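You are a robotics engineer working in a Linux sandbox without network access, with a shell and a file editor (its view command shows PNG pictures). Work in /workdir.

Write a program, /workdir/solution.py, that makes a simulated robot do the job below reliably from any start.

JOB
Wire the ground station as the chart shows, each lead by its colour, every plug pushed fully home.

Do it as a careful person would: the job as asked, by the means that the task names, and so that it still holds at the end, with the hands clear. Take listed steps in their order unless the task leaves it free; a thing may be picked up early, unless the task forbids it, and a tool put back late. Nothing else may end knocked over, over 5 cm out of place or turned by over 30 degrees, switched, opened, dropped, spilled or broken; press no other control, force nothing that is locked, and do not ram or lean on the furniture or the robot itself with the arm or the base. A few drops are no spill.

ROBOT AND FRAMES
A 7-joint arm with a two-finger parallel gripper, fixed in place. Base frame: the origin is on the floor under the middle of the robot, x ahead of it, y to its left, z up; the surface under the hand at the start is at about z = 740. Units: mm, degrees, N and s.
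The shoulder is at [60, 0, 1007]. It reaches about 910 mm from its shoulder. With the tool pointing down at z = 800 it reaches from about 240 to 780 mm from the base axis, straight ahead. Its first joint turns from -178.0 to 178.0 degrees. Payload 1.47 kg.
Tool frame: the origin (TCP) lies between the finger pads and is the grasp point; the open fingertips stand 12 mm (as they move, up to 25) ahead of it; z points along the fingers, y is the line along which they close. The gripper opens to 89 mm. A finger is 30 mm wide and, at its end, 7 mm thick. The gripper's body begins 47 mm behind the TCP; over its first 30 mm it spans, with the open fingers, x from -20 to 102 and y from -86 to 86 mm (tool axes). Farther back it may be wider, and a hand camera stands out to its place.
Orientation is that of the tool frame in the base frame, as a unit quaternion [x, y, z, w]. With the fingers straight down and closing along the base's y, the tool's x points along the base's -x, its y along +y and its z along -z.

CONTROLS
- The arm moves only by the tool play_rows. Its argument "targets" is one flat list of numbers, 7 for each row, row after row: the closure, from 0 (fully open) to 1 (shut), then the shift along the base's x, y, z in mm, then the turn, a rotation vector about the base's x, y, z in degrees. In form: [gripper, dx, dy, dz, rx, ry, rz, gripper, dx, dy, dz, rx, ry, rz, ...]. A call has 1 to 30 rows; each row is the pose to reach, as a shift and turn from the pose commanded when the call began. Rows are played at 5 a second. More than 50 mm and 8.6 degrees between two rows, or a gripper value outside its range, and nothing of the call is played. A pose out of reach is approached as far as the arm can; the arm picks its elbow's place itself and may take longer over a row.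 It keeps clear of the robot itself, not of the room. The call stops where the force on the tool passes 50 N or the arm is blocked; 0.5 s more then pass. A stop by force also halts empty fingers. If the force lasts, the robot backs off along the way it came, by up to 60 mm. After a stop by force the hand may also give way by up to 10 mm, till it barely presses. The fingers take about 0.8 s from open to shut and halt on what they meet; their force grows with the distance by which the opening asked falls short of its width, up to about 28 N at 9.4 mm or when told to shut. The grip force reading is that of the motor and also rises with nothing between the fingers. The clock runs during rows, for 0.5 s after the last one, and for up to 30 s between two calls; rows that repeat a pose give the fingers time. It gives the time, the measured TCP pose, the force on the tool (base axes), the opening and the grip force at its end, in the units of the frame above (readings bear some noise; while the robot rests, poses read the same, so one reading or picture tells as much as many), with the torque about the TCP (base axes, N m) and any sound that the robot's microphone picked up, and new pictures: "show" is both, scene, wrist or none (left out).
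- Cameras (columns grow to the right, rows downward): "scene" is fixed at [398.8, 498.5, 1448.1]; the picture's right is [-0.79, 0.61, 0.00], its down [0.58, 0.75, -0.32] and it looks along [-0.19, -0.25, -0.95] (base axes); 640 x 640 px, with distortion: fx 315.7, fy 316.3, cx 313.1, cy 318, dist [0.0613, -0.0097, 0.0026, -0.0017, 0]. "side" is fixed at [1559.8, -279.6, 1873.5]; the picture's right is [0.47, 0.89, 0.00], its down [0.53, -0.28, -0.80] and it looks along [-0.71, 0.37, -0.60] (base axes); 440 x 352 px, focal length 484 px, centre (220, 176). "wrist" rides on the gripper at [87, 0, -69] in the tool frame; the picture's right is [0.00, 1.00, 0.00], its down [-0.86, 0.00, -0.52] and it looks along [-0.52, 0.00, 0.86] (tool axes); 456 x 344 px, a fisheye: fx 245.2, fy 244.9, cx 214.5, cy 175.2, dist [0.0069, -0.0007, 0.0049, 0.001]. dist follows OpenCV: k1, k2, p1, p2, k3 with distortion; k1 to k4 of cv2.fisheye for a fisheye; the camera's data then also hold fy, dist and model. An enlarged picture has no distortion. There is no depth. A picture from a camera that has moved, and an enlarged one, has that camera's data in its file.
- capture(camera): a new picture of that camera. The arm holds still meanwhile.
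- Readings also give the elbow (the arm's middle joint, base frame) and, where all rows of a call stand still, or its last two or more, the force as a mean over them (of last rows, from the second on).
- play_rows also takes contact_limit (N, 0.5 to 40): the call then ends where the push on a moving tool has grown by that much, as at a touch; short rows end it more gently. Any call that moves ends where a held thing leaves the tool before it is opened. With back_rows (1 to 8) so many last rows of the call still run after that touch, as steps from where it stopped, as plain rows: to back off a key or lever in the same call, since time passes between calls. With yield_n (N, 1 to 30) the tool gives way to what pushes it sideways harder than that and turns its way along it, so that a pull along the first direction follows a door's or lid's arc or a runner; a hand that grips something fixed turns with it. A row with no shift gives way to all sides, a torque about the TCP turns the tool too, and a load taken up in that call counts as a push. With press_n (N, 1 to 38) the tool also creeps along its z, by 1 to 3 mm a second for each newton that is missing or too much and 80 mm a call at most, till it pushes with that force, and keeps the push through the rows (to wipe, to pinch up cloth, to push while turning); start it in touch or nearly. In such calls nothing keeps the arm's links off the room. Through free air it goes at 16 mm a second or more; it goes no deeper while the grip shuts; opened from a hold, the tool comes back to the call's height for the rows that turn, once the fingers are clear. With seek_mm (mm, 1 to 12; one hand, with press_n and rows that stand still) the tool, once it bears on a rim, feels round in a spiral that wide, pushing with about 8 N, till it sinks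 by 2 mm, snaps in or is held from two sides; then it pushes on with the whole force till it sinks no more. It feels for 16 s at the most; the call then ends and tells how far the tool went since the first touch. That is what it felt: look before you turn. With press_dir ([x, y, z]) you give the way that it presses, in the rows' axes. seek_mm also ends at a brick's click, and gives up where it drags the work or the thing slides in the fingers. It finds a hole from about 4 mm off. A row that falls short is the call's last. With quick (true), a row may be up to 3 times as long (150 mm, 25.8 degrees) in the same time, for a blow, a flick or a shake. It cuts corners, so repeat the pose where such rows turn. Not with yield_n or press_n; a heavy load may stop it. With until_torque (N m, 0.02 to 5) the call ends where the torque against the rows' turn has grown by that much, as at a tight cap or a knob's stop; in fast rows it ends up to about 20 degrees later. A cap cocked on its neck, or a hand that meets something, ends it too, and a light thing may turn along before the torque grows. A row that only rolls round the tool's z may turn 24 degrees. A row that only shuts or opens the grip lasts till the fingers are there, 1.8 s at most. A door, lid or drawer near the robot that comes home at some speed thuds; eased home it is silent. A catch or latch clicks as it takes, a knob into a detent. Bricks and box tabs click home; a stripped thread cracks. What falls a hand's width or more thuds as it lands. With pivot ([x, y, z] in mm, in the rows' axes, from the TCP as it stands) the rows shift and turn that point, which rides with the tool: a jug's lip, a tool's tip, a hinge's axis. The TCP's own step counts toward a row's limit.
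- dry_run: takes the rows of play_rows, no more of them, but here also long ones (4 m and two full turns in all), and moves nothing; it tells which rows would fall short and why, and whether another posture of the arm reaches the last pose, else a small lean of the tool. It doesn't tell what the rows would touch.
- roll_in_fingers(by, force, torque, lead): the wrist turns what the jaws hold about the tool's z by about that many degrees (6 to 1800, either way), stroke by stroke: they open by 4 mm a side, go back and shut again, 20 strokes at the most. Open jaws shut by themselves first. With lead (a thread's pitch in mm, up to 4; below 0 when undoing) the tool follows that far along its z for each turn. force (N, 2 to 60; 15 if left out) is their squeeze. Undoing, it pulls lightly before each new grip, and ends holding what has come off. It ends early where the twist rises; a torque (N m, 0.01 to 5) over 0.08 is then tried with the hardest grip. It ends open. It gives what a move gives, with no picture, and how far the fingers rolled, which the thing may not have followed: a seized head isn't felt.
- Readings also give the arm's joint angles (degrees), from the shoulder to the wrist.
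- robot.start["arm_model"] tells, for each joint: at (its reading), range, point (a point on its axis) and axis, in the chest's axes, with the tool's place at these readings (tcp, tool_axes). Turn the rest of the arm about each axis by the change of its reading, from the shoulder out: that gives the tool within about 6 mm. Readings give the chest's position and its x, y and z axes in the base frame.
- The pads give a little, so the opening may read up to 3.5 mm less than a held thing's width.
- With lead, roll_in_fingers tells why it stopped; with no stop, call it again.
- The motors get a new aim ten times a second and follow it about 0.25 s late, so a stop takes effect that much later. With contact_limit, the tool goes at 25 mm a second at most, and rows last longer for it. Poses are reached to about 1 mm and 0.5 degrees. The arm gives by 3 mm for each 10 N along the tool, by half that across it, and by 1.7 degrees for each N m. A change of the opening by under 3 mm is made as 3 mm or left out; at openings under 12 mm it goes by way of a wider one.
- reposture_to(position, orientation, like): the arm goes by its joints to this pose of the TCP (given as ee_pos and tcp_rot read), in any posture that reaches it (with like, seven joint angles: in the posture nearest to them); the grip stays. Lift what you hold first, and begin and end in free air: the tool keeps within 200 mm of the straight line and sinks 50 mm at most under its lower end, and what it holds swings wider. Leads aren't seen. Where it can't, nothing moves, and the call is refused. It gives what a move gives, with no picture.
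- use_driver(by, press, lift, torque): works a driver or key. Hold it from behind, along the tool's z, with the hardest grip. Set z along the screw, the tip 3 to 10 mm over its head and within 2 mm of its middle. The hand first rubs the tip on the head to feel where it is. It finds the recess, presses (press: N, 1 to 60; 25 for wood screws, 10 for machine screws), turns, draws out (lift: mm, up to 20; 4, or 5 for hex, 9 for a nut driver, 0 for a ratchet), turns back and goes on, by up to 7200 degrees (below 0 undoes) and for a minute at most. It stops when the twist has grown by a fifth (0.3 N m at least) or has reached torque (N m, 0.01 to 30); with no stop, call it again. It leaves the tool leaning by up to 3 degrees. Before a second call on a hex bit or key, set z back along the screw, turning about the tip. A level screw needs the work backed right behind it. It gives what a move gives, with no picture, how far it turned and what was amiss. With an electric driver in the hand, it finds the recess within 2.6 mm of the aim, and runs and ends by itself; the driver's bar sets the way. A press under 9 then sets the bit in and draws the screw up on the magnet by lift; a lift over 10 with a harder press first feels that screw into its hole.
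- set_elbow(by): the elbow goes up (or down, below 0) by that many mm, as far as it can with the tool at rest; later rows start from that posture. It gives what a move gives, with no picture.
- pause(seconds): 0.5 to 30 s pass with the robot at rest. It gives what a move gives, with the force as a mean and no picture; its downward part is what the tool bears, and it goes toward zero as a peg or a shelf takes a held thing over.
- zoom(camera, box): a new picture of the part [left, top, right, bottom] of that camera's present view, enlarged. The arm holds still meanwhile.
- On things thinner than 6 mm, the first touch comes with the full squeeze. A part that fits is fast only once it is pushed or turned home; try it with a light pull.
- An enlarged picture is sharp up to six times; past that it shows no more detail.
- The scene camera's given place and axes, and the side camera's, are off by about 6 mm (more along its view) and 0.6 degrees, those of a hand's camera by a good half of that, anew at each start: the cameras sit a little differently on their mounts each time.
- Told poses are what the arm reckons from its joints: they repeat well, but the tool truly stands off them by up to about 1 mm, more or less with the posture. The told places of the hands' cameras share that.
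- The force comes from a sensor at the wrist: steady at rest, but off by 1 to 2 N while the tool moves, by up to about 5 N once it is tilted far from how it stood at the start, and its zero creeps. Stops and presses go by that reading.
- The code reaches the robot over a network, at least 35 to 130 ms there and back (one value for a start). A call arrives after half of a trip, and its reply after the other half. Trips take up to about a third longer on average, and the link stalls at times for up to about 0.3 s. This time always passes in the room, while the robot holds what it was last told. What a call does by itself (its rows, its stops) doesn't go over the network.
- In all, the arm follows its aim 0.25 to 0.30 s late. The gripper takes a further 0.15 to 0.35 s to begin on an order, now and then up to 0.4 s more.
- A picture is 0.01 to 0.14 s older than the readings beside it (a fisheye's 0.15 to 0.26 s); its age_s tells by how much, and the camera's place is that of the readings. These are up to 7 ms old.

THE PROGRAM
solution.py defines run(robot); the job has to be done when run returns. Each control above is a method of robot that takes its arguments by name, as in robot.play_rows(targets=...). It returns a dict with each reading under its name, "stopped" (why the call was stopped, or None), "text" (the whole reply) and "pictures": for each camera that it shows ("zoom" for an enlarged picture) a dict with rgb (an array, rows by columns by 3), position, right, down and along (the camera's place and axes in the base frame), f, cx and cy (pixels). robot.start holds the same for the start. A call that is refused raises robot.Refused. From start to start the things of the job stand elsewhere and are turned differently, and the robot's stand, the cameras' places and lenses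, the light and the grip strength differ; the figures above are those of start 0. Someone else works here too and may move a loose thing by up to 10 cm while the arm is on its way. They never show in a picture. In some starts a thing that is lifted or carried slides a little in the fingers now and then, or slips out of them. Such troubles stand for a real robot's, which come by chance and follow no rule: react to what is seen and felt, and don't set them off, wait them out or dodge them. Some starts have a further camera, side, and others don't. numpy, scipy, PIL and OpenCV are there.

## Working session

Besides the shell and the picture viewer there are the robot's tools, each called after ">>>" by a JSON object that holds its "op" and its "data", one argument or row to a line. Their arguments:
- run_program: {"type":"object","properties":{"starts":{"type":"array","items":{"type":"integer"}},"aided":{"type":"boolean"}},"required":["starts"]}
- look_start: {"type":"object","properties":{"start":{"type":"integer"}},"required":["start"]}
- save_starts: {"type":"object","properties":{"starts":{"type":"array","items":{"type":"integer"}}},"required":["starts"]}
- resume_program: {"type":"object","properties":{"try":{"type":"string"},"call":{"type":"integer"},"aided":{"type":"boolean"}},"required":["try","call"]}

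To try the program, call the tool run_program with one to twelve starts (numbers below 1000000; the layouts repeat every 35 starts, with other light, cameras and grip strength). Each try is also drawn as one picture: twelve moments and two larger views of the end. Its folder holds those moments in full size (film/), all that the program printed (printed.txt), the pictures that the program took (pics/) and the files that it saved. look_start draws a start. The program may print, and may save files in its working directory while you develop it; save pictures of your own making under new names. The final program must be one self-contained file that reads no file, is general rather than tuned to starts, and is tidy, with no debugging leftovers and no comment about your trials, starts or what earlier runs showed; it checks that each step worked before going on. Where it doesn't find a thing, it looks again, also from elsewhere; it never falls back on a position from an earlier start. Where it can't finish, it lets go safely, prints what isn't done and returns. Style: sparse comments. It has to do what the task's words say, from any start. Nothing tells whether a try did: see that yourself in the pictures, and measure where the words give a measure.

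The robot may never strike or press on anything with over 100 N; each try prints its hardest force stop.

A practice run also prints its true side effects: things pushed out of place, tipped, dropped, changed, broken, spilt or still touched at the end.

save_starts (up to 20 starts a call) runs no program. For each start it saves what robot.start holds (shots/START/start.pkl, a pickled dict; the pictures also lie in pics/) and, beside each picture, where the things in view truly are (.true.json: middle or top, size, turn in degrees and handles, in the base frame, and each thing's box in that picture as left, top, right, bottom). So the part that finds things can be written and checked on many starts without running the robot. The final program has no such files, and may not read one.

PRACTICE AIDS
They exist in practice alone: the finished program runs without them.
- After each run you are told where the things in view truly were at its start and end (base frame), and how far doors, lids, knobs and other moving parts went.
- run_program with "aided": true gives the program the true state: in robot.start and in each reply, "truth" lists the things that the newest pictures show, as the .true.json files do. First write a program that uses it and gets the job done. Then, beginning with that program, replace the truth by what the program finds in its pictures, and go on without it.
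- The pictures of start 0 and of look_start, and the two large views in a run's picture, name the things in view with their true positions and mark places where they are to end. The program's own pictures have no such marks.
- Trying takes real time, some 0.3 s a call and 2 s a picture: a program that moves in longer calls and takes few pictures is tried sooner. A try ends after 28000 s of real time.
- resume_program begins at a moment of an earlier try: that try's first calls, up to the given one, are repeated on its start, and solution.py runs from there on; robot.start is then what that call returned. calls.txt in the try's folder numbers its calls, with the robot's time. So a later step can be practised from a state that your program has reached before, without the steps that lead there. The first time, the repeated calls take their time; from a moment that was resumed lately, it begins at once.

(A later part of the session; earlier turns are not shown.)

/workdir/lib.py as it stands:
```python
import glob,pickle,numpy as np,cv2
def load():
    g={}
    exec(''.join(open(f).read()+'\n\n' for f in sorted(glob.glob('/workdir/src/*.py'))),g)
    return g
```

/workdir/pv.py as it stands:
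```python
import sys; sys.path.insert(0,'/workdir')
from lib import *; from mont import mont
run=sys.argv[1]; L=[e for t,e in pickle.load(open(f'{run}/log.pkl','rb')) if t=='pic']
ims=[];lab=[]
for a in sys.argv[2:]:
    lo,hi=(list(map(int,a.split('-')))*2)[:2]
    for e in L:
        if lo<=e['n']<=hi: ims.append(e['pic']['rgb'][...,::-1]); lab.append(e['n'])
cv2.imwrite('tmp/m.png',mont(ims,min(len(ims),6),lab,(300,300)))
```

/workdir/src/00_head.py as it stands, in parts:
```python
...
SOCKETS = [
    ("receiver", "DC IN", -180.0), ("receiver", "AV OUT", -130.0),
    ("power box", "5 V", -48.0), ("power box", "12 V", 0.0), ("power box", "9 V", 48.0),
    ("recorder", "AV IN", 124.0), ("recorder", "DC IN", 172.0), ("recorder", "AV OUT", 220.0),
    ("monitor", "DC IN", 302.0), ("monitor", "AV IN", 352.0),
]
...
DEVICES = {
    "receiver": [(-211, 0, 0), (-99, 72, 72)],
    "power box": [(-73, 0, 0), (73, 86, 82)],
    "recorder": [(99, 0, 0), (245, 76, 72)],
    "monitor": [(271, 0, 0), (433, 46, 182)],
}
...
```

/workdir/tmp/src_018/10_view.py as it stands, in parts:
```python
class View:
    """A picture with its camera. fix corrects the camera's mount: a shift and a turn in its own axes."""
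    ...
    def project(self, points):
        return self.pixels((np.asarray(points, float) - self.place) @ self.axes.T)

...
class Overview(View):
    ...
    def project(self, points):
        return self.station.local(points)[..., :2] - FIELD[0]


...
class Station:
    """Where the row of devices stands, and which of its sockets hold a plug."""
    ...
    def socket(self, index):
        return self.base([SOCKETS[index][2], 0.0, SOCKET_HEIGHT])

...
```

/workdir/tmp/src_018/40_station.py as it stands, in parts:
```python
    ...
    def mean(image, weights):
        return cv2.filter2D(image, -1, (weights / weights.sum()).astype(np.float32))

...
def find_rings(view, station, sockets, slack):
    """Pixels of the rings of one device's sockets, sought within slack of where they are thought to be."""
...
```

```bash
cd /workdir && python3 rs.py runs/019_start29 runs/019_start31 runs/019_start28 runs/019_start33 runs/019_start15; grep -B14 -A8 "50 N" runs/019_start31/trace.txt | cut -c1-200 | head -40; grep -c refused runs/019*/trace.txt; python3 ortho.py runs/019_start29 0 24
```

```text
== runs/019_start29 30
#154 orange 4 (0,0,180,22,0) c4.8/0.01 tug(3,([-57,-114]),([158,19]),([54,-100])) t-0.24 o3.0 TUG
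#222 blue 6 (19,8,12,0,0) c1.6/0.0 t-0.94 o14.1 x x NOT AT ST laid[171,-95,6]
#406 red 3 (10,0,0,0,0) c0.3/0.06 t-0.52 o12.9 x x NOT AT ST laid[,13,-95,6]
#464 red 3 (10,0,0,0,0) c0.0/0.0 t-0.32 o13.3 x x NOT AT ST laid[,14,-95,6]
#519 red 3 (19,0,12,0,0) c0.7/0.0 t-0.26 o13.3 x x x NOT AT ST laid[,17,-95,6]
#583 red 3 (28,0,0,0,0) c0.7/0.0 tug(3,([-3,-208]),([-179,-12]),([-70,-194])) t-0.14 o3.3 TUG
#609 red 3 (10,0,0,0,4) c2.6/0.32 t0.68 o12.9 x x NOT AT ST laid[,14,-95,6]
#707 blue 6 (10,0,0,0,0) c0.0/0.0 t-0.82 o18.1 x x NOT AT ST laid[170,-95,6]
#763 blue 6 (28,0,0,0,0) c0.7/0.0 t-0.71 o13.3 x x x x x x IN
#858 blue 2 (10,0,0,0,0) c0.0/0.0 t-0.52 o12.9 IN reseat 0 3.19 [ -1.6 -22.8  12.3]  laid[-179,-155,6] reseat 1 2.62 [ -0.3 -25.6  10.5]  reseat 8 2.79 [-10.2 -20.7   4.2] 
#973 red 0 (28,0,0,0,0) c0.3/0.0 t-0.01 o13.3 IN reseat 0 3.69 [ -2.4 -20.7   8.7]  laid[-179,-95,6] reseat 1 3.02 [ -0.  -23.4   9.6]  laid[-129,-95,6] reseat 2 3.29 [ -0.8 -23.2   8.9]  laid[-47,-95,6] reseat 3 2.37 [ -3.9 -28.8  11. ]  reseat 6 2.01 [ -7.6 -28.8  10.3] 
#1218 red 0 (28,0,0,0,0) c0.0/0.0 t-0.01 o12.9 IN reseat 0 3.99 [ -0.4 -24.   11.8]  laid[-178,-95,6] reseat 1 5.02 [ -0.4 -24.6  10.2]  laid[-128,-95,6] reseat 4 2.15 [ -5.  -31.1  10.4] 
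#1337 yellow 1 (37,8,0,0,0) c2.6/0.29 tug(0,([-152,-123]),([17,-57]),([-146,-136.])) t-0.24 o3.0 TUG
#1402 red 0 (28,0,0,0,0) c0.0/0.0 t-0.11 o12.9 IN reseat 0 1.79 [ -1.  -28.8  13.9]  reseat 1 3.22 [ -0.  -23.6   9.9]  laid[-129,-95,6] reseat 2 2.79 [ -1.3 -24.1  10.1]  reseat 4 2.35 [ -4.8 -28.5  10.8]  reseat 5 2.42 [ -7.5 -31.7  11. ]  reseat 8 1.69 [ -8.7 -21.1   5.2] 
#1569 yellow 1 (10,0,0,0,4) c1.7/0.09 t0.88 o13.3 IN reseat 0 3.79 [ -2.2 -24.6  12. ]  laid[-209,-95,6] reseat 1 2.22 [ -0.  -24.5  10.2]  reseat 5 2.42 [ -8.  -31.1  10.4]  reseat 8 2.09 [-10.4 -19.9   5. ] 
#1700 red 0 (28,0,0,0,0) c0.1/0.0 t-0.01 o13.3 IN reseat 0 3.89 [ -0.8 -24.6  10.4]  laid[-178,-95,6] reseat 1 3.72 [ -0.5 -24.9  10.3]  laid[-129,-95,6] reseat 2 2.69 [ -1.4 -23.2  10.9]  reseat 3 1.67 [ -3.7 -31.3  10.9]  reseat 4 2.95 [ -4.8 -28.9  11.2]  reseat 8 2.39 [-10.8 -23.8   4.7] 
#1870 yellow 1 (28,0,0,0,0) c0.7/0.0 tug(1,([-134,-151.]),([16,-36]),([-138,-123])) t-0.14 o3.3 TUG
#1936 red 0 (28,-8,12,0,0) c0.8/0.0 t-0.9 o13.3 IN reseat 0 2.59 [ -0.2 -23.   12.6]  reseat 1 2.52 [  0.1 -25.3  10.4]  reseat 3 2.87 [ -3.8 -28.7  10.8]  reseat 4 2.35 [ -5.1 -27.6  10.9]  real 3478 s, cpu 121 s, sim 3381 s
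== runs/019_start31 13
#147 purple 9 (0,8,0,0,0) c3.2/0.02 t0.55 o13.6 laid[252,-95,6]
#173 purple 9 (47,0,0,0,0) c0.2/0.0 t-0.32 o13.3 x x x x IN
#300 red 3 (10,0,0,0,0) c0.0/0.0 t-0.32 o12.7 x IN
#396 orange 4 (0,20,180,0,0) c6.8/0.0 notug t-0.36 o14.9 laid[,-60,-135,6]
#511 orange 8 (19,20,12,0,0) c7.0/0.0 notug t-1.56 o14.3 laid[,308,-135,6]
#538 orange 8 (47,0,0,0,0) c0.3/0.0 t-0.72 o13.3 IN reseat 5 0.03 [-23.1   6.1   6.8]  real 1187 s, cpu 57 s, sim 983 s
== runs/019_start28 16
#207 purple 7 (47,-8,-12,0,0) c12.6/0.71 tug(3,([125,-95]),([205,-77]),([157,-106])) !cable can't be taken there
#220 purple 7 (47,-8,-12,0,0) c12.7/0.7 tug(5,([153,-105]),([209,-66]),([158,-103])) t0.46 o3.2 TUG
#332 blue 6 (0,0,180,22,0) c4.9/0.02 tug(0,([197,-156.]),([-60.,0.]),([184,-155])) t0.26 o2.8 TUG
#487 orange 8 (0,0,0,22,0) c3.7/0.0 t0.41 o16.8 laid[,328,-115,6]
#515 orange 8 (0,0,0,12,0) c3.5/0.0 t0.31 o13.2 laid[319,-95,6]
#543 orange 8 (47,0,0,0,0) c0.8/0.15 t0.38 o12.7 laid[301,-95,6]
#577 orange 8 (47,8,12,0,0) c1.3/0.08 t0.1 o13.2 IN real 1170 s, cpu 69 s, sim 994 s
== runs/019_start33 14
#71 purple 7 (28,0,-24,0,4) c6.7/0.43 tug(10,([210.,-124]),([34,20]),([-29,-131])) t0.16 o13.5 NOT AT ST laid[,95,-95,6]
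#114 purple 7 (0,0,180,22,0) c4.8/0.0 tug(7,([167,-223]),([180.,2]),([186,-192])) t0.11 o12.7 laid[124,-95,6]
#184 red 0 (28,0,0,0,0) c0.0/0.0 hover pos t-0.01 o12.7 no way to no way to no way to no way to no way to no way to laid[-213,-155,6]
#212 red 0 (28,0,0,0,0) c0.2/0.0 hover pos t-0.11 o12.7 no way to no way to no way to no way to laid[-213,-155,6]
#543 yellow 5 (10,0,0,0,0) c0.3/0.06 t-0.02 o12.7 IN reseat 9 0.29 [ -9.8 -24.    8.7]  real 1273 s, cpu 62 s, sim 1009 s
== runs/019_start15 15
#329 blue 6 (10,0,0,0,0) c10.0/3.53 tug(3,([233,-132.]),([-163,-76]),([122,-184])) t-0.04 o3.1 TUG! CAUGHT [ 162.6 -164.   157.3] [-0.
#357 blue 6 (10,0,0,0,0) c10.0/4.14 tug(2,([125,-203]),([-119,-11]),([111.,-191])) t-0.14 o3.1 TUG
#426 red 0 (28,0,0,0,0) c0.2/0.0 hover pos t0.09 o13.3 no way to no way to no way to no way to no way to no way to laid[-264,-95,6]
#455 red 0 (47,0,0,0,0) c0.7/0.0 hover pos t-0.12 o12.9 no way to no way to laid[-265,-95,6]
#528 red 0 (28,0,0,0,0) c0.1/0.0 hover pos t0.09 o13.3 no way to no way to no way to laid[-171,-115,6]
#556 red 0 (37,0,12,0,0) c0.7/0.0 hover pos t0.1 o13.3 IN real 1268 s, cpu 68 s, sim 994 s
   #396 pic
. survey #396 [0, 1, 3, 5, 6, 7, 9] 3
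. option orange 4 [-46. -29.] 90 21.7 ((10, 20, 180, 0, 0), 7.5)
. === next orange 4
   #397 628s rp [ 26.7 -74.3 156.9] [ -73    8   23  119    4   62 -142] dq 0   
   #398 pic
. close [-1.  2.  0.] ((0, 20, 180, 0, 0), 6.8, 'clutter', 0.0, 'bite', 161)
. tug plan None
. hover costs [0.3 0.4 0.5] [0.  0.1 0.1]
   #399 634s rp [-40.8 -62.2  91.7] [ 11  -5 -54 150  30  20  19] dq 2   
   #401 pic
. refine [0.5 1.1 0. ] -0.8
   #402 635s rows [-41.3 -56.9  75.9] [-0.5, 0.6, -0.3] 22.0 [ 14   2 -54 149  44  20  10]  
   #403 637s rows [-41.5 -47.2  46.8] [-0.6, 0.2, -0.4] 22.0 [ 10  12 -48 144  63  23  -4]  
   #404 640s rows [-40.8 -40.7  29.1] [-0.9, 0.0, -0.4] 22.0 [  7  17 -44 142  72  24 -11] stopped in row 12: passed its limit at 50 N (the readings ar 
. touch -0.36
   #405 642s rows [-40.9 -40.2  29.2] [-2.05, 0.71, 3.33] 14.9 [  7  17 -44 142  72  24 -11]  
. opening 14.9
   #406 644s rows [-41.3 -55.4  69.8] [-0.5, 0.3, -1.2] 14.3 [ 12   4 -52 148  49  21   6]  
   #408 646s rows [-41.3 -55.2  85.3] [-0.8, 0.3, -1.1] 14.3 [ 13  -1 -54 149  37  20  16]  
   #409 651s rows [ -56.8 -134.8   83.5] [0.4, 0.2, -0.2] 14.3 [ -4 -10 -43 152 -12  36  53]  
   #410 652s rows [ -56.  -135.1   59. ] [0.2, 0.4, 0.1] 14.3 [ -2  -4 -45 153  -6  30  49]  
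. lay down at [ -60.8 -135.     6.5]
runs/019_start15/trace.txt:0
runs/019_start27/trace.txt:0
runs/019_start28/trace.txt:0
runs/019_start29/trace.txt:0
runs/019_start30/trace.txt:0
runs/019_start31/trace.txt:1
runs/019_start32/trace.txt:0
runs/019_start33/trace.txt:0
30
```

View /workdir/tmp/m.png

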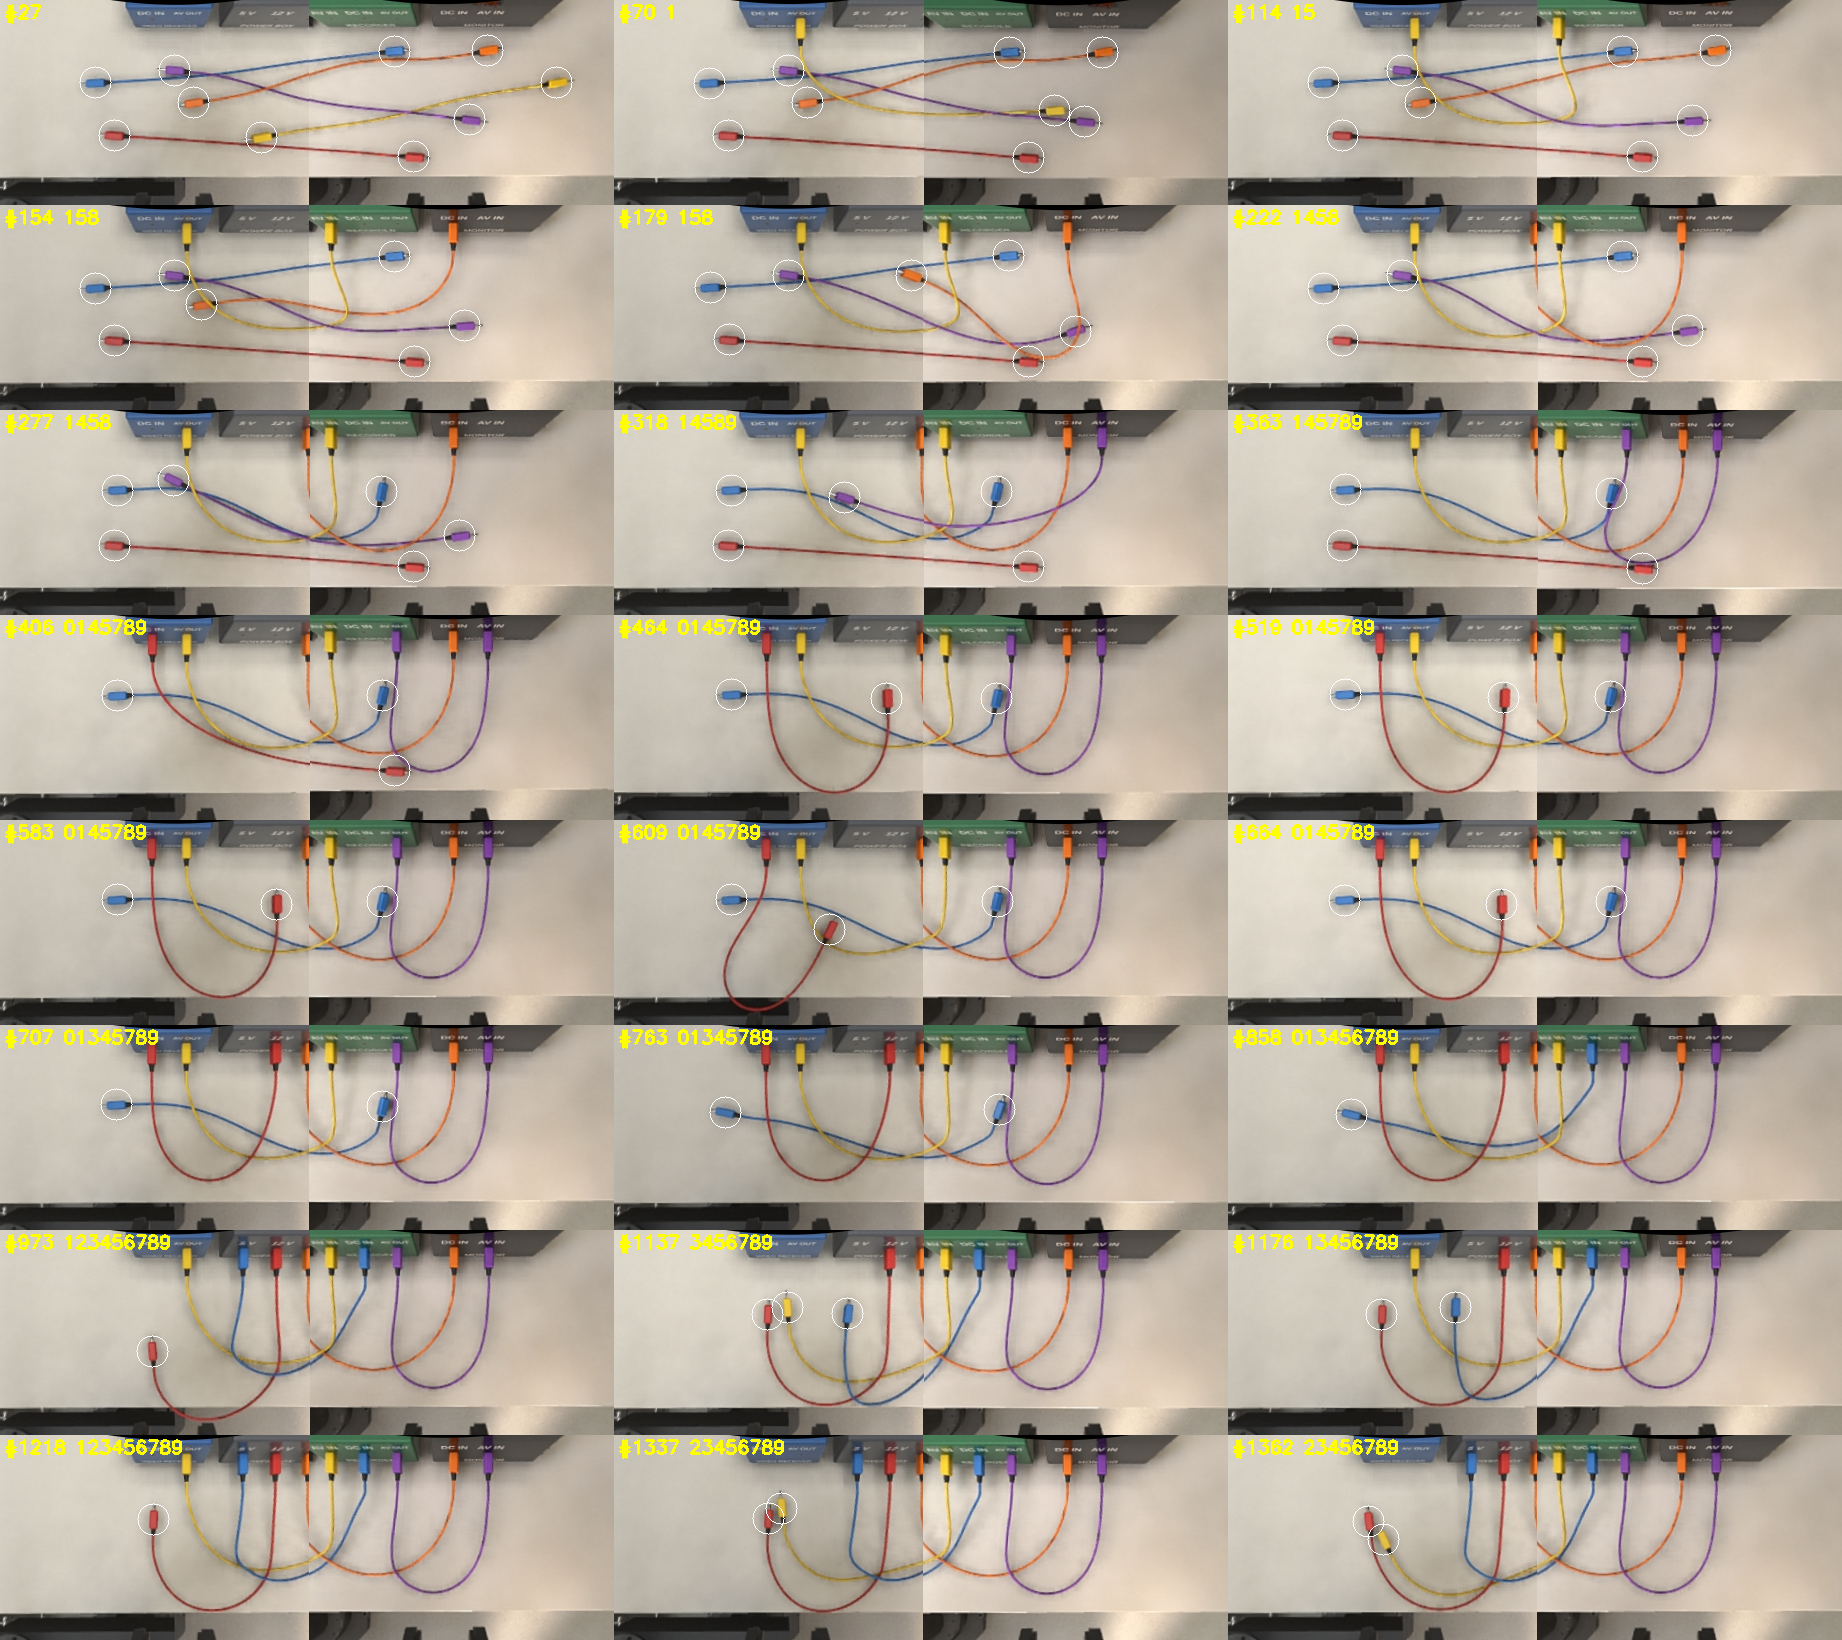

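```bash
cd /workdir && grep -h rings runs/019*/trace.txt; sed -n 1,28p runs/019_start29/trace.txt | cut -c1-150; grep -n "inspect\|tried\|NOT AT" runs/019_start29/trace.txt | head -70 | cut -c1-120; python3 pv.py runs/019_start29 1-24
```

```text
. rings 29 27 0.33 [159.4 489.9 740. ] 90.05 [ 0.4 -2.7  6.3  0.2  0.1 -0. ]
. rings 29 29 0.19 [159.1 589.6 740. ] 90.1 [-1.4 -1.3 -3.3 -0.1 -0.3  0. ]
. rings 29 29 0.3 [160.3 539.9 740. ] 90.03 [-1.5  0.3 -3.3 -0.  -0.2 -0.2]
. rings 29 24 0.55 [308.5 491.1 740. ] 89.98 [-1.2  0.4 10.7  0.3 -0.3 -0.3]
. rings 29 28 0.35 [209.9 540.1 740. ] 90.17 [ 1.7  5.3 -3.4 -0.3 -0.2 -0.3]
. rings 29 28 0.31 [ 439.1 -311.   740. ] -0.07 [ 2.6  2.3  2.4 -0.   0.   0. ]
. rings 29 29 0.22 [160.2 539.7 740. ] 90.04 [ 2.7 -1.6  4.4 -0.1 -0.1 -0. ]
. rings 29 29 0.33 [159.8 489.5 740. ] 90.15 [ 0.   2.4  0.1 -0.4  0.4  0.1]
   #1 2s rows [369.3, 127.6, 1089.9] [0.01, 0.12, -0.02] 20.0 [  70  -35  -34  122  -19   89 -138]  
   #2 6s rp [-72.5 -87.5 177.5] [  71  -14   -4  151  -38   19 -126] dq 1   
   #3 pic
   #4 pic
   #5 10s rp [ -31.6 -167.4   86.9] [ -11  -16   62  162  129   40 -162] dq 1   
   #6 pic
   #7 pic
   #8 pic
   #9 17s rp [102.9 -60.3 168.6] [ 24  14  22 116  25  41 102] dq 3   
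   #10 pic
   #11 pic
   #12 19s rp [199.4 -67.4 178.6] [ 17  23  21 105  32  41  69] dq 0   
   #13 pic
   #14 pic
   #15 21s rp [288.2 -61.1 168.5] [ 32  34   4  88  21  41 126] dq 1   
   #16 pic
   #17 pic
. rings 29 24 0.55 [308.5 491.1 740. ] 89.98 [-1.2  0.4 10.7  0.3 -0.3 -0.3]
   #18 32s rp [  0.5 -19.6 382.8] [  4 -13  47 110  33  58 130] dq 1   
   #19 pic
   #20 36s rp [-150.6 -186.3  269.6] [ 57 -44  10 150  15  61 -31] dq 0   
   #21 pic
   #22 pic
   #23 pic
   #24 40s rp [ 288.5 -185.7  270.1] [ 21  23   5  82  12  69 -69] dq 1   
   #25 pic
   #26 pic
   #27 pic
76:. tried 0 0 left 2.1 force 16 1 [ 1.3 -2.  -0.1]
136:. tried 0 0 left 1.8 force 19 1 [ 1.  -1.4  0.3]
192:. tried 0 0 left 1.8 force 11 1 [ 0.4 -0.8  0.7]
285:. tried 0 0 left 2.1 force 16 1 [ 0.7 -0.9  0.2]
337:. tried 0 0 left 7.7 force 9 0 [ 0.4 -7.7 -0.6]
352:. tried 0 1.8 left 7.6 force 10 0 [ 0.1 -7.6  0.7]
358:. NOT AT START [-0.1 -5.  -1. ]
420:. tried 0 0 left 1.7 force 9 1 [ 0.4 -1.3 -0.4]
481:. tried 0 0 left 1.9 force 21 1 [ 1.1 -1.9 -0.7]
541:. tried 0 0 left 3.3 force 10 1 [ 0.5 -2.1 -0.9]
595:. tried 0 0 left 8.4 force 10 0 [ 0.7 -8.4 -0.4]
610:. tried 0 1.8 left 8.0 force 10 0 [ 0.9 -8.   0.2]
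616:. NOT AT START [-0.9 -4.4 -0.6]
672:. tried 0 0 left 7.9 force 11 0 [ 0.8 -7.9 -0.6]
687:. tried 0 1.8 left 8.1 force 10 0 [ 0.9 -8.1 -0.1]
692:. NOT AT START [-0.7 -4.5 -0.5]
748:. tried 0 0 left 8.2 force 9 0 [ 0.6 -8.2 -1.4]
765:. tried 0 1.8 left 7.6 force 11 0 [ 0.8 -7.6 -0.4]
779:. tried 0 -1.8 left 8.4 force 10 0 [ 0.7 -8.4 -0.8]
783:. NOT AT START [ 0.9 -2.8  1.9]
874:. tried 0 0 left 7.7 force 11 0 [ 1.  -7.7 -1.1]
889:. tried 0 1.8 left 8.0 force 10 0 [ 0.5 -8.  -0. ]
894:. NOT AT START [-0.6 -3.   0.3]
958:. tried 0 0 left 1.9 force 19 1 [ 0.6 -1.8  0.1]
1011:. tried 0 0 left 7.5 force 11 0 [ 0.8 -7.5 -0.6]
1027:. tried 0 1.8 left 7.9 force 10 0 [ 0.6 -7.9  0.5]
1032:. NOT AT START [-0.7 -4.1 -1.4]
1086:. tried 0 0 left 12.2 force 11 0 [  1.  -12.2  -0. ]
1100:. tried 0 1.8 left 12.1 force 12 0 [  1.5 -12.1   2. ]
1115:. tried 0 -1.8 left 12.1 force 11 0 [ -0.2 -12.1  -1.1]
1130:. tried 1.8 0 left 12.0 force 9 0 [  3.6 -12.    0.9]
1145:. tried -1.8 0 left 12.2 force 12 0 [ -3.  -12.2   0.5]
1160:. tried 0 3.6 left 12.1 force 11 0 [  1.7 -12.1   4.8]
1183:. tried 0 -3.6 left 2.7 force 19 1 [ 0.6 -2.7 -5.3]
1242:. tried 0 0 left 2.8 force 12 1 [ 0.9 -2.8 -0.7]
1252:. inspect 0 3.2
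1254:. inspect 1 2.9
1257:. inspect 2 1.6
1259:. inspect 3 2.3
1261:. inspect 4 2.4
1264:. inspect 5 2.3
1266:. inspect 6 2.7
1268:. inspect 7 2.1
1271:. inspect 8 3.2
1273:. inspect 9 2.7
1402:. tried 0 0 left 2.7 force 9 1 [ 0.4 -2.7 -0.2]
1411:. inspect 0 4.7
1413:. inspect 1 3.5
1416:. inspect 2 3.6
1418:. inspect 3 2.8
1420:. inspect 4 2.4
1423:. inspect 5 2.3
1425:. inspect 6 2.9
1427:. inspect 7 2.4
1430:. inspect 8 0.7
1432:. inspect 9 1.7
1624:. tried 0 0 left 2.4 force 16 1 [ 1.2 -2.3 -0.5]
1682:. tried 0 0 left 2.6 force 12 1 [ 1.2 -2.6 -0.9]
1736:. tried 0 0 left 2.2 force 11 1 [ 0.5 -1.8 -0.5]
1745:. inspect 0 4.2
1747:. inspect 1 4.6
1750:. inspect 2 2.3
1752:. inspect 3 2.5
1754:. inspect 4 2.9
1757:. inspect 5 2.0
1759:. inspect 6 2.3
1761:. inspect 7 2.2
1764:. inspect 8 2.4
1766:. inspect 9 1.6
1935:. tried 0 0 left 1.9 force 14 1 [ 1.5 -1.9 -0.1]
```

View /workdir/tmp/m.png

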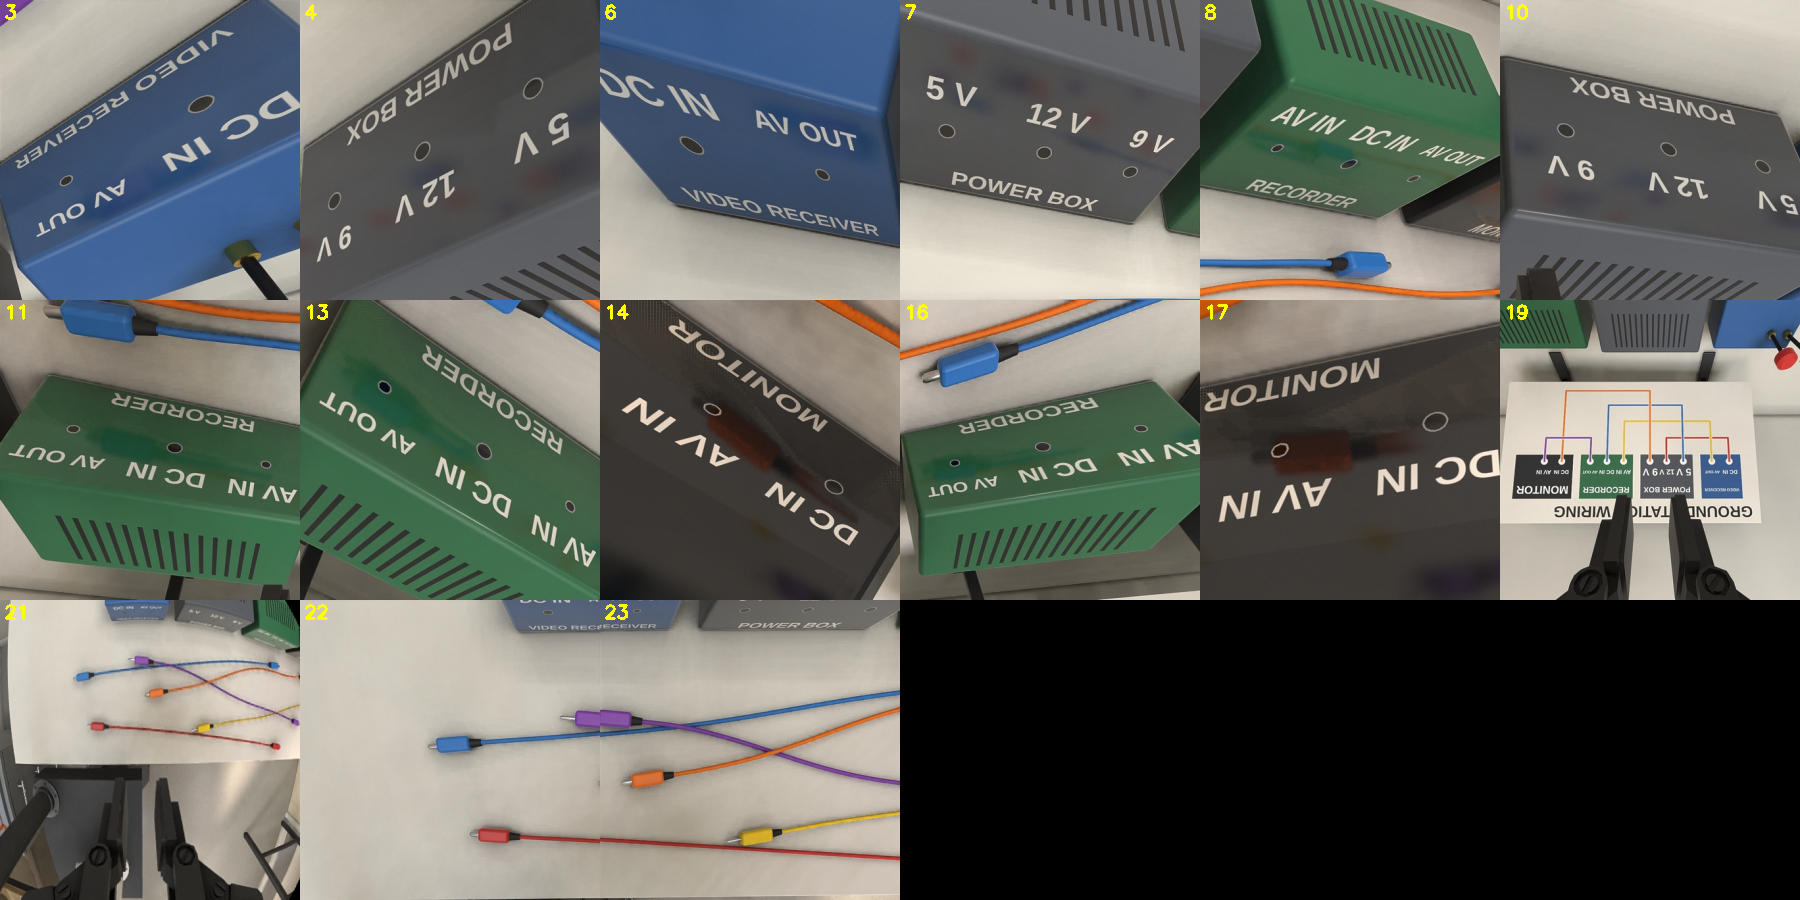

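```bash
cd /workdir && cat > tmp/t23.py <<'P'
import sys,time; sys.path.insert(0,'/workdir')
from lib import *
G=load(); G['trace']=lambda *a:None; G['keep']=lambda *a,**k:None; globals().update({k:v for k,v in G.items() if not k.startswith('__')})
np.set_printoptions(precision=1,suppress=True,linewidth=200)
groups = {name: [s for s, socket in enumerate(SOCKETS) if socket[0] == name] for name in DEVICES}
order=["receiver","power box","receiver","power box","recorder","power box","recorder","recorder","monitor","recorder","monitor"]
def sight(run):
    log=pickle.load(open(f'{run}/log.pkl','rb'))
    L=[e for t,e in log if t=='pic'][:11]
    e=[e for t,e in log if t=='survey'][0]
    st=Station(*e['station'][:3]); fix=e['fix']
    return st,fix,[(p['pic'],find_rings(View(p['pic'],fix),st,groups[d],5)) for p,d in zip(L,order)],L
if __name__=='__main__':
  for run in sys.argv[1:]:
    st,fix,S,L=sight(run)
    print(run,st.origin,fix)
    for (pic,rings),e in zip(S,L):
        v=View(pic,fix)
        print(e['n'],round(pic.get('age_s',-1),2),[ (s,((v.project(st.socket(s))-uv)/v.focal*((st.socket(s)-v.place)@v.axes[2])).round(1).tolist()) for s,uv in rings.items()])
P
python3 tmp/t23.py runs/019_start29 runs/018_start17; grep -h rings runs/01[5678]*/trace.txt | awk '$4<27 || $5>0.45'; grep -l "rings 29 22" runs/01*/trace.txt
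```

```text
runs/019_start29 [308.5 491.1 740. ] [-1.2  0.4 10.7  0.3 -0.3 -0.3]
3 0.15 [(0, [4.1, -0.5]), (1, [3.9, -0.3])]
4 0.18 [(2, [3.7, -0.4]), (3, [3.6, -0.3]), (4, [3.5, -0.2])]
6 0.17 [(0, [0.6, 0.2]), (1, [0.2, 0.2])]
7 0.17 [(2, [-0.0, 0.1]), (3, [-0.1, 0.1]), (4, [-0.1, 0.1])]
8 0.17 [(5, [-0.1, 0.3]), (6, [-0.0, 0.4]), (7, [0.1, 0.4])]
10 0.18 [(2, [-1.0, -0.2]), (3, [-0.7, -0.1]), (4, [-0.4, 0.0])]
11 0.16 [(5, [-0.1, 0.2]), (6, [-0.2, 0.2]), (7, [-0.3, 0.3])]
13 0.16 [(5, [-0.9, -0.0]), (6, [-0.8, 0.2]), (7, [-0.7, 0.4])]
14 0.17 [(8, [-0.0, -0.5]), (9, [-0.2, -0.5])]
16 0.15 [(5, [0.2, -0.1]), (6, [0.5, -0.1]), (7, [0.7, -0.1])]
17 0.17 [(8, [1.1, -0.1]), (9, [1.1, 0.0])]
runs/018_start17 [207.6 539.9 740. ] [ 2.4  3.   2.2 -0.5  0.   0.1]
3 0.18 [(0, [2.1, -0.5]), (1, [1.7, -0.5])]
4 0.19 [(2, [1.0, -1.0]), (3, [0.7, -1.0]), (4, [0.4, -1.0])]
7 0.2 [(0, [0.2, 0.0]), (1, [0.3, 0.0])]
8 0.19 [(2, [0.3, 0.3]), (3, [0.3, 0.5]), (4, [0.1, 0.6])]
9 0.2 [(5, [-0.1, 0.9]), (6, [-0.3, 1.0]), (7, [-0.4, 1.0])]
11 0.2 [(2, [-1.3, 0.0]), (3, [-1.0, 0.1]), (4, [-0.9, 0.2])]
12 0.2 [(5, [-0.4, 0.5]), (6, [-0.4, 0.6]), (7, [-0.3, 0.7])]
14 0.2 [(5, [-0.6, -1.1]), (6, [-0.5, -1.0]), (7, [-0.4, -0.9])]
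15 0.18 [(8, [-0.6, 0.5]), (9, [-0.5, 0.5])]
18 0.2 [(5, [2.3, 0.1]), (6, [2.3, -0.1]), (7, [2.2, -0.4])]
19 0.2 [(8, [2.0, -0.8]), (9, [1.9, -1.1])]
. rings 29 26 0.51 [209.8 541.5 740. ] 90.07 [ 3.5 -0.9 -5.7 -0.   0.3 -0.4]
. rings 29 29 0.52 [110.  588.9 740. ] 89.87 [-1.   0.8  6.3  0.5 -0.2  0.3]
. rings 29 22 1.06 [207.6 539.9 740. ] 90.17 [ 2.4  3.   2.2 -0.5  0.1  0.1]
runs/018_start17/trace.txt
```

```bash
cd /workdir && cat > tmp/t24.py <<'P'
import sys; sys.path.insert(0,'/workdir/tmp')
from t23 import *
import os
ALL={}
if os.path.exists('tmp/sight.pkl'): ALL=pickle.load(open('tmp/sight.pkl','rb'))
for run in sorted(glob.glob('runs/01[5-9]*')):
    if run not in ALL:
        try:
            st,fix,S,L=sight(run)
        except Exception as e: print(run,e); continue
        ALL[run]=(np.r_[st.origin[:2],st.facing],fix,[({k:v for k,v in p.items() if k!='rgb'}|{'rgb':None},r) for p,r in S],[(e['p'],e['R']) for e in L])
pickle.dump(ALL,open('tmp/sight.pkl','wb'))
def truth(x):
    return np.array([440,round((x[1]+10)/50)*50-10,0]) if abs(x[2])<5 else np.array([round((x[0]-10)/50)*50+10,round((x[1]+10)/50)*50-10,90])
def misses(S,x):
    station,out=Station(*x[:3]),[]
    for picture,rings in S:
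        view=View(picture,x[3:9])
        for s,uv in rings.items():
            depth=(station.socket(s)-view.place)@view.axes[2]
            out.append((view.project(station.socket(s))-uv)/view.focal*depth)
    return np.array(out)
np.set_printoptions(precision=2,suppress=True,linewidth=200)
for run,(x0,fix,S,poses) in ALL.items():
    t=truth(x0)
    guess=np.r_[x0,np.zeros(6)]; doubt=np.array([40,40,5,3,3,3,.4,.4,.4])
    x=least_squares(lambda x:np.r_[misses(S,x).ravel()/0.5,(x-guess)/doubt],guess).x
    m=misses(S,x)
    y=least_squares(lambda y:np.r_[misses(S,np.r_[t,y]).ravel()/0.5,y/doubt[3:]],np.zeros(6)).x
    print(run[5:].ljust(12),'robust',x0-t,'plain',x[:3]-t,x[3:6].round(1),'rms %.2f'%np.sqrt((m**2).mean()),'| true',y.round(1),'rms %.2f'%np.sqrt((misses(S,np.r_[t,y])**2).mean()))
P
python3 tmp/t24.py
```

```text
015_start22  robust [0.79 0.37 0.15] plain [0.76 0.42 0.13] [ 0.9 -1.7 -0.1] rms 0.35 | true [ 2.2 -2.6 -0.9  0.3  0.5 -0.2] rms 0.63
015_start3   robust [-0.01 -0.24  0.3 ] plain [ 0.   -0.28  0.3 ] [3.8 0.8 8.2] rms 0.33 | true [3.8 0.2 7.9 0.3 0.1 0.2] rms 0.46
015_start34  robust [-0.12  0.89 -0.06] plain [-0.11  0.91 -0.07] [ 0.8 -1.5 -1.2] rms 0.27 | true [ 0.3 -2.4 -1.3  0.2 -0.2  0.2] rms 0.51
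015_start4   robust [-0.85 -0.11 -0.09] plain [-0.84 -0.1  -0.08] [ 1.1  2.1 -0.3] rms 0.22 | true [ 0.6  3.5  0.4 -0.2 -0.1  0.3] rms 0.33
015_start5   robust [-0.33 -1.32  0.27] plain [-0.39 -1.25  0.25] [ 0.3 -2.5 -0.3] rms 0.44 | true [-0.2 -1.8  0.1 -0.3  0.4  0.2] rms 0.75
015_start7   robust [-0.23  1.46  0.07] plain [-0.21  1.37  0.02] [ 2.9 -1.  -5.7] rms 0.61 | true [ 2.  -2.7 -6.2  0.4  0.  -0.5] rms 0.94
016_start1   robust [-0.45  0.29 -0.06] plain [-0.44  0.29 -0.06] [ 1.5  0.6 -4. ] rms 0.23 | true [ 1.   1.5 -3.5 -0.2 -0.3 -0.1] rms 0.38
016_start2   robust [-0.53 -0.87  0.13] plain [-0.54 -0.87  0.13] [-1.9  3.5 -6.6] rms 0.32 | true [-2.8  4.2 -6.  -0.1  0.1 -0.2] rms 0.59
016_start22  robust [0.58 0.49 0.14] plain [0.59 0.48 0.13] [ 1.3 -2.1 -0.2] rms 0.34 | true [ 2.2 -3.  -1.   0.4  0.5 -0.1] rms 0.58
016_start5   robust [-0.63 -1.52  0.08] plain [-0.62 -1.52  0.08] [ 0.5 -2.7 -0.3] rms 0.29 | true [-0.3 -1.2  0.7 -0.5  0.4  0.2] rms 0.86
016_start6   robust [ 0.44 -0.27 -0.04] plain [ 0.47 -0.29 -0.01] [ 1.9 -1.2  4.9] rms 0.31 | true [ 2.8 -0.9  5.  -0.2  0.1 -0.1] rms 0.45
016_start9   robust [-1.72  0.03  0.14] plain [-1.72  0.05  0.15] [-1.8  1.   4.5] rms 0.39 | true [-5.1  0.8  5.1  0.3 -0.6 -0.2] rms 1.12
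017_start10  robust [-1.31 -0.24 -0.13] plain [-1.43 -0.42  0.03] [4.  1.4 1.3] rms 0.72 | true [ 1.3  1.8  2.1 -0.5 -0.4 -0.5] rms 1.13
017_start11  robust [-0.04 -1.06 -0.13] plain [-0.03 -1.02 -0.14] [-1.   0.9  6.3] rms 0.37 | true [-0.7  1.9  7.   0.1 -0.1  0.3] rms 0.82
017_start12  robust [ 0.23 -0.61 -0.13] plain [ 0.22 -0.6  -0.12] [ 5.  -1.9  4.4] rms 0.26 | true [ 6.1 -1.9  4.1 -0.1 -0.5  0.2] rms 0.46
017_start13  robust [-0.39  0.64  0.03] plain [-0.45  0.72  0.02] [ 3.8  2.  -4.5] rms 0.37 | true [ 2.6  1.1 -4.7 -0.  -0.4 -0.1] rms 0.60
017_start14  robust [-0.64  0.14  0.05] plain [-0.63  0.16  0.04] [-2.  -1.5 -1.3] rms 0.24 | true [-2.9 -1.  -1.   0.1 -0.3  0.2] rms 0.45
017_start16  robust [ 0.41 -0.63 -0.07] plain [ 0.42 -0.62 -0.08] [ 3.8  0.8 -2.3] rms 0.29 | true [ 4.9  1.8 -2.1  0.   0.1  0.3] rms 0.55
018_start17  robust [-2.45 -0.13  0.17] plain [-2.16 -0.11  0.16] [2.5 4.  2.1] rms 0.86 | true [-1.8  3.9  2.9 -0.8 -0.6 -0.6] rms 1.60
018_start19  robust [ 0.03 -0.45  0.06] plain [ 0.03 -0.47  0.08] [-2.7  1.4 -0.5] rms 0.29 | true [-2.1  1.2 -0.7 -0.1  0.  -0.1] rms 0.32
018_start20  robust [-0.9  -0.58 -0.04] plain [-0.9  -0.57 -0.03] [ -2.4  -0.2 -11.3] rms 0.27 | true [ -3.7   1.3 -10.7  -0.1  -0.1  -0.6] rms 0.62
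018_start21  robust [-0.34 -1.59  0.  ] plain [-0.43 -1.79  0.14] [-0.7  1.3  0.5] rms 0.48 | true [-1.   3.2  1.1 -0.4 -0.   0.1] rms 0.98
018_start23  robust [-0.65 -0.4   0.07] plain [-0.67 -0.39  0.07] [-3.  -0.9  5.1] rms 0.30 | true [-4.2 -0.6  5.5  0.2 -0.1 -0.3] rms 0.53
018_start24  robust [-0.09 -0.84 -0.01] plain [-0.1  -0.85 -0.01] [ 1.4 -2.4  3.2] rms 0.22 | true [ 3.1 -2.4  2.8 -0.2  0.4  0.2] rms 0.55
018_start26  robust [-0.38 -0.19 -0.16] plain [-0.38 -0.18 -0.16] [-1.6 -0.1  3.9] rms 0.20 | true [-1.1  1.1  4.2  0.1  0.1  0.1] rms 0.42
018_start28  robust [ 0.1  -0.17 -0.01] plain [ 0.1  -0.16 -0.02] [-1.4  0.3 -3.4] rms 0.31 | true [-1.3  0.4 -3.4 -0.  -0.1 -0.2] rms 0.33
019_start15  robust [-0.61 -0.1   0.05] plain [-0.75  0.    0.06] [ 0.3 -2.6  6.6] rms 0.52 | true [-0.7 -1.9  7.  -0.1 -0.  -0.2] rms 0.68
019_start27  robust [-0.89 -0.45  0.1 ] plain [-0.9  -0.44  0.1 ] [-1.4 -1.3 -3.3] rms 0.18 | true [-3.1 -1.  -2.7 -0.2 -0.5 -0.3] rms 0.59
019_start28  robust [ 0.29 -0.06  0.03] plain [ 0.28 -0.08  0.03] [-1.5  0.5 -3.3] rms 0.30 | true [-1.   0.1 -3.5  0.  -0.1 -0.2] rms 0.34
019_start29  robust [-1.45  1.08 -0.02] plain [-1.13  0.19  0.2 ] [-0.6  1.1 10.5] rms 0.98 | true [-2.9  0.3 10.7  0.3 -0.6 -0.6] rms 1.24
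019_start30  robust [-0.12  0.09  0.17] plain [-0.09 -0.03  0.2 ] [ 1.5  4.9 -3.6] rms 0.40 | true [ 1.3  4.3 -3.8 -0.1 -0.2 -0.5] rms 0.46
019_start31  robust [-0.93 -0.96 -0.07] plain [-0.98 -1.02 -0.06] [2.7 2.5 2.3] rms 0.33 | true [4.2 2.3 2.  0.1 0.2 0.3] rms 0.90
019_start32  robust [ 0.16 -0.28  0.04] plain [ 0.2  -0.26  0.07] [ 2.9 -1.5  4.5] rms 0.34 | true [ 3.2 -1.7  4.3 -0.   0.   0. ] rms 0.38
019_start33  robust [-0.23 -0.55  0.15] plain [-0.26 -0.58  0.15] [-0.   2.4  0.2] rms 0.34 | true [-0.3  2.9  0.4 -0.6  0.4 -0.1] rms 0.44
```

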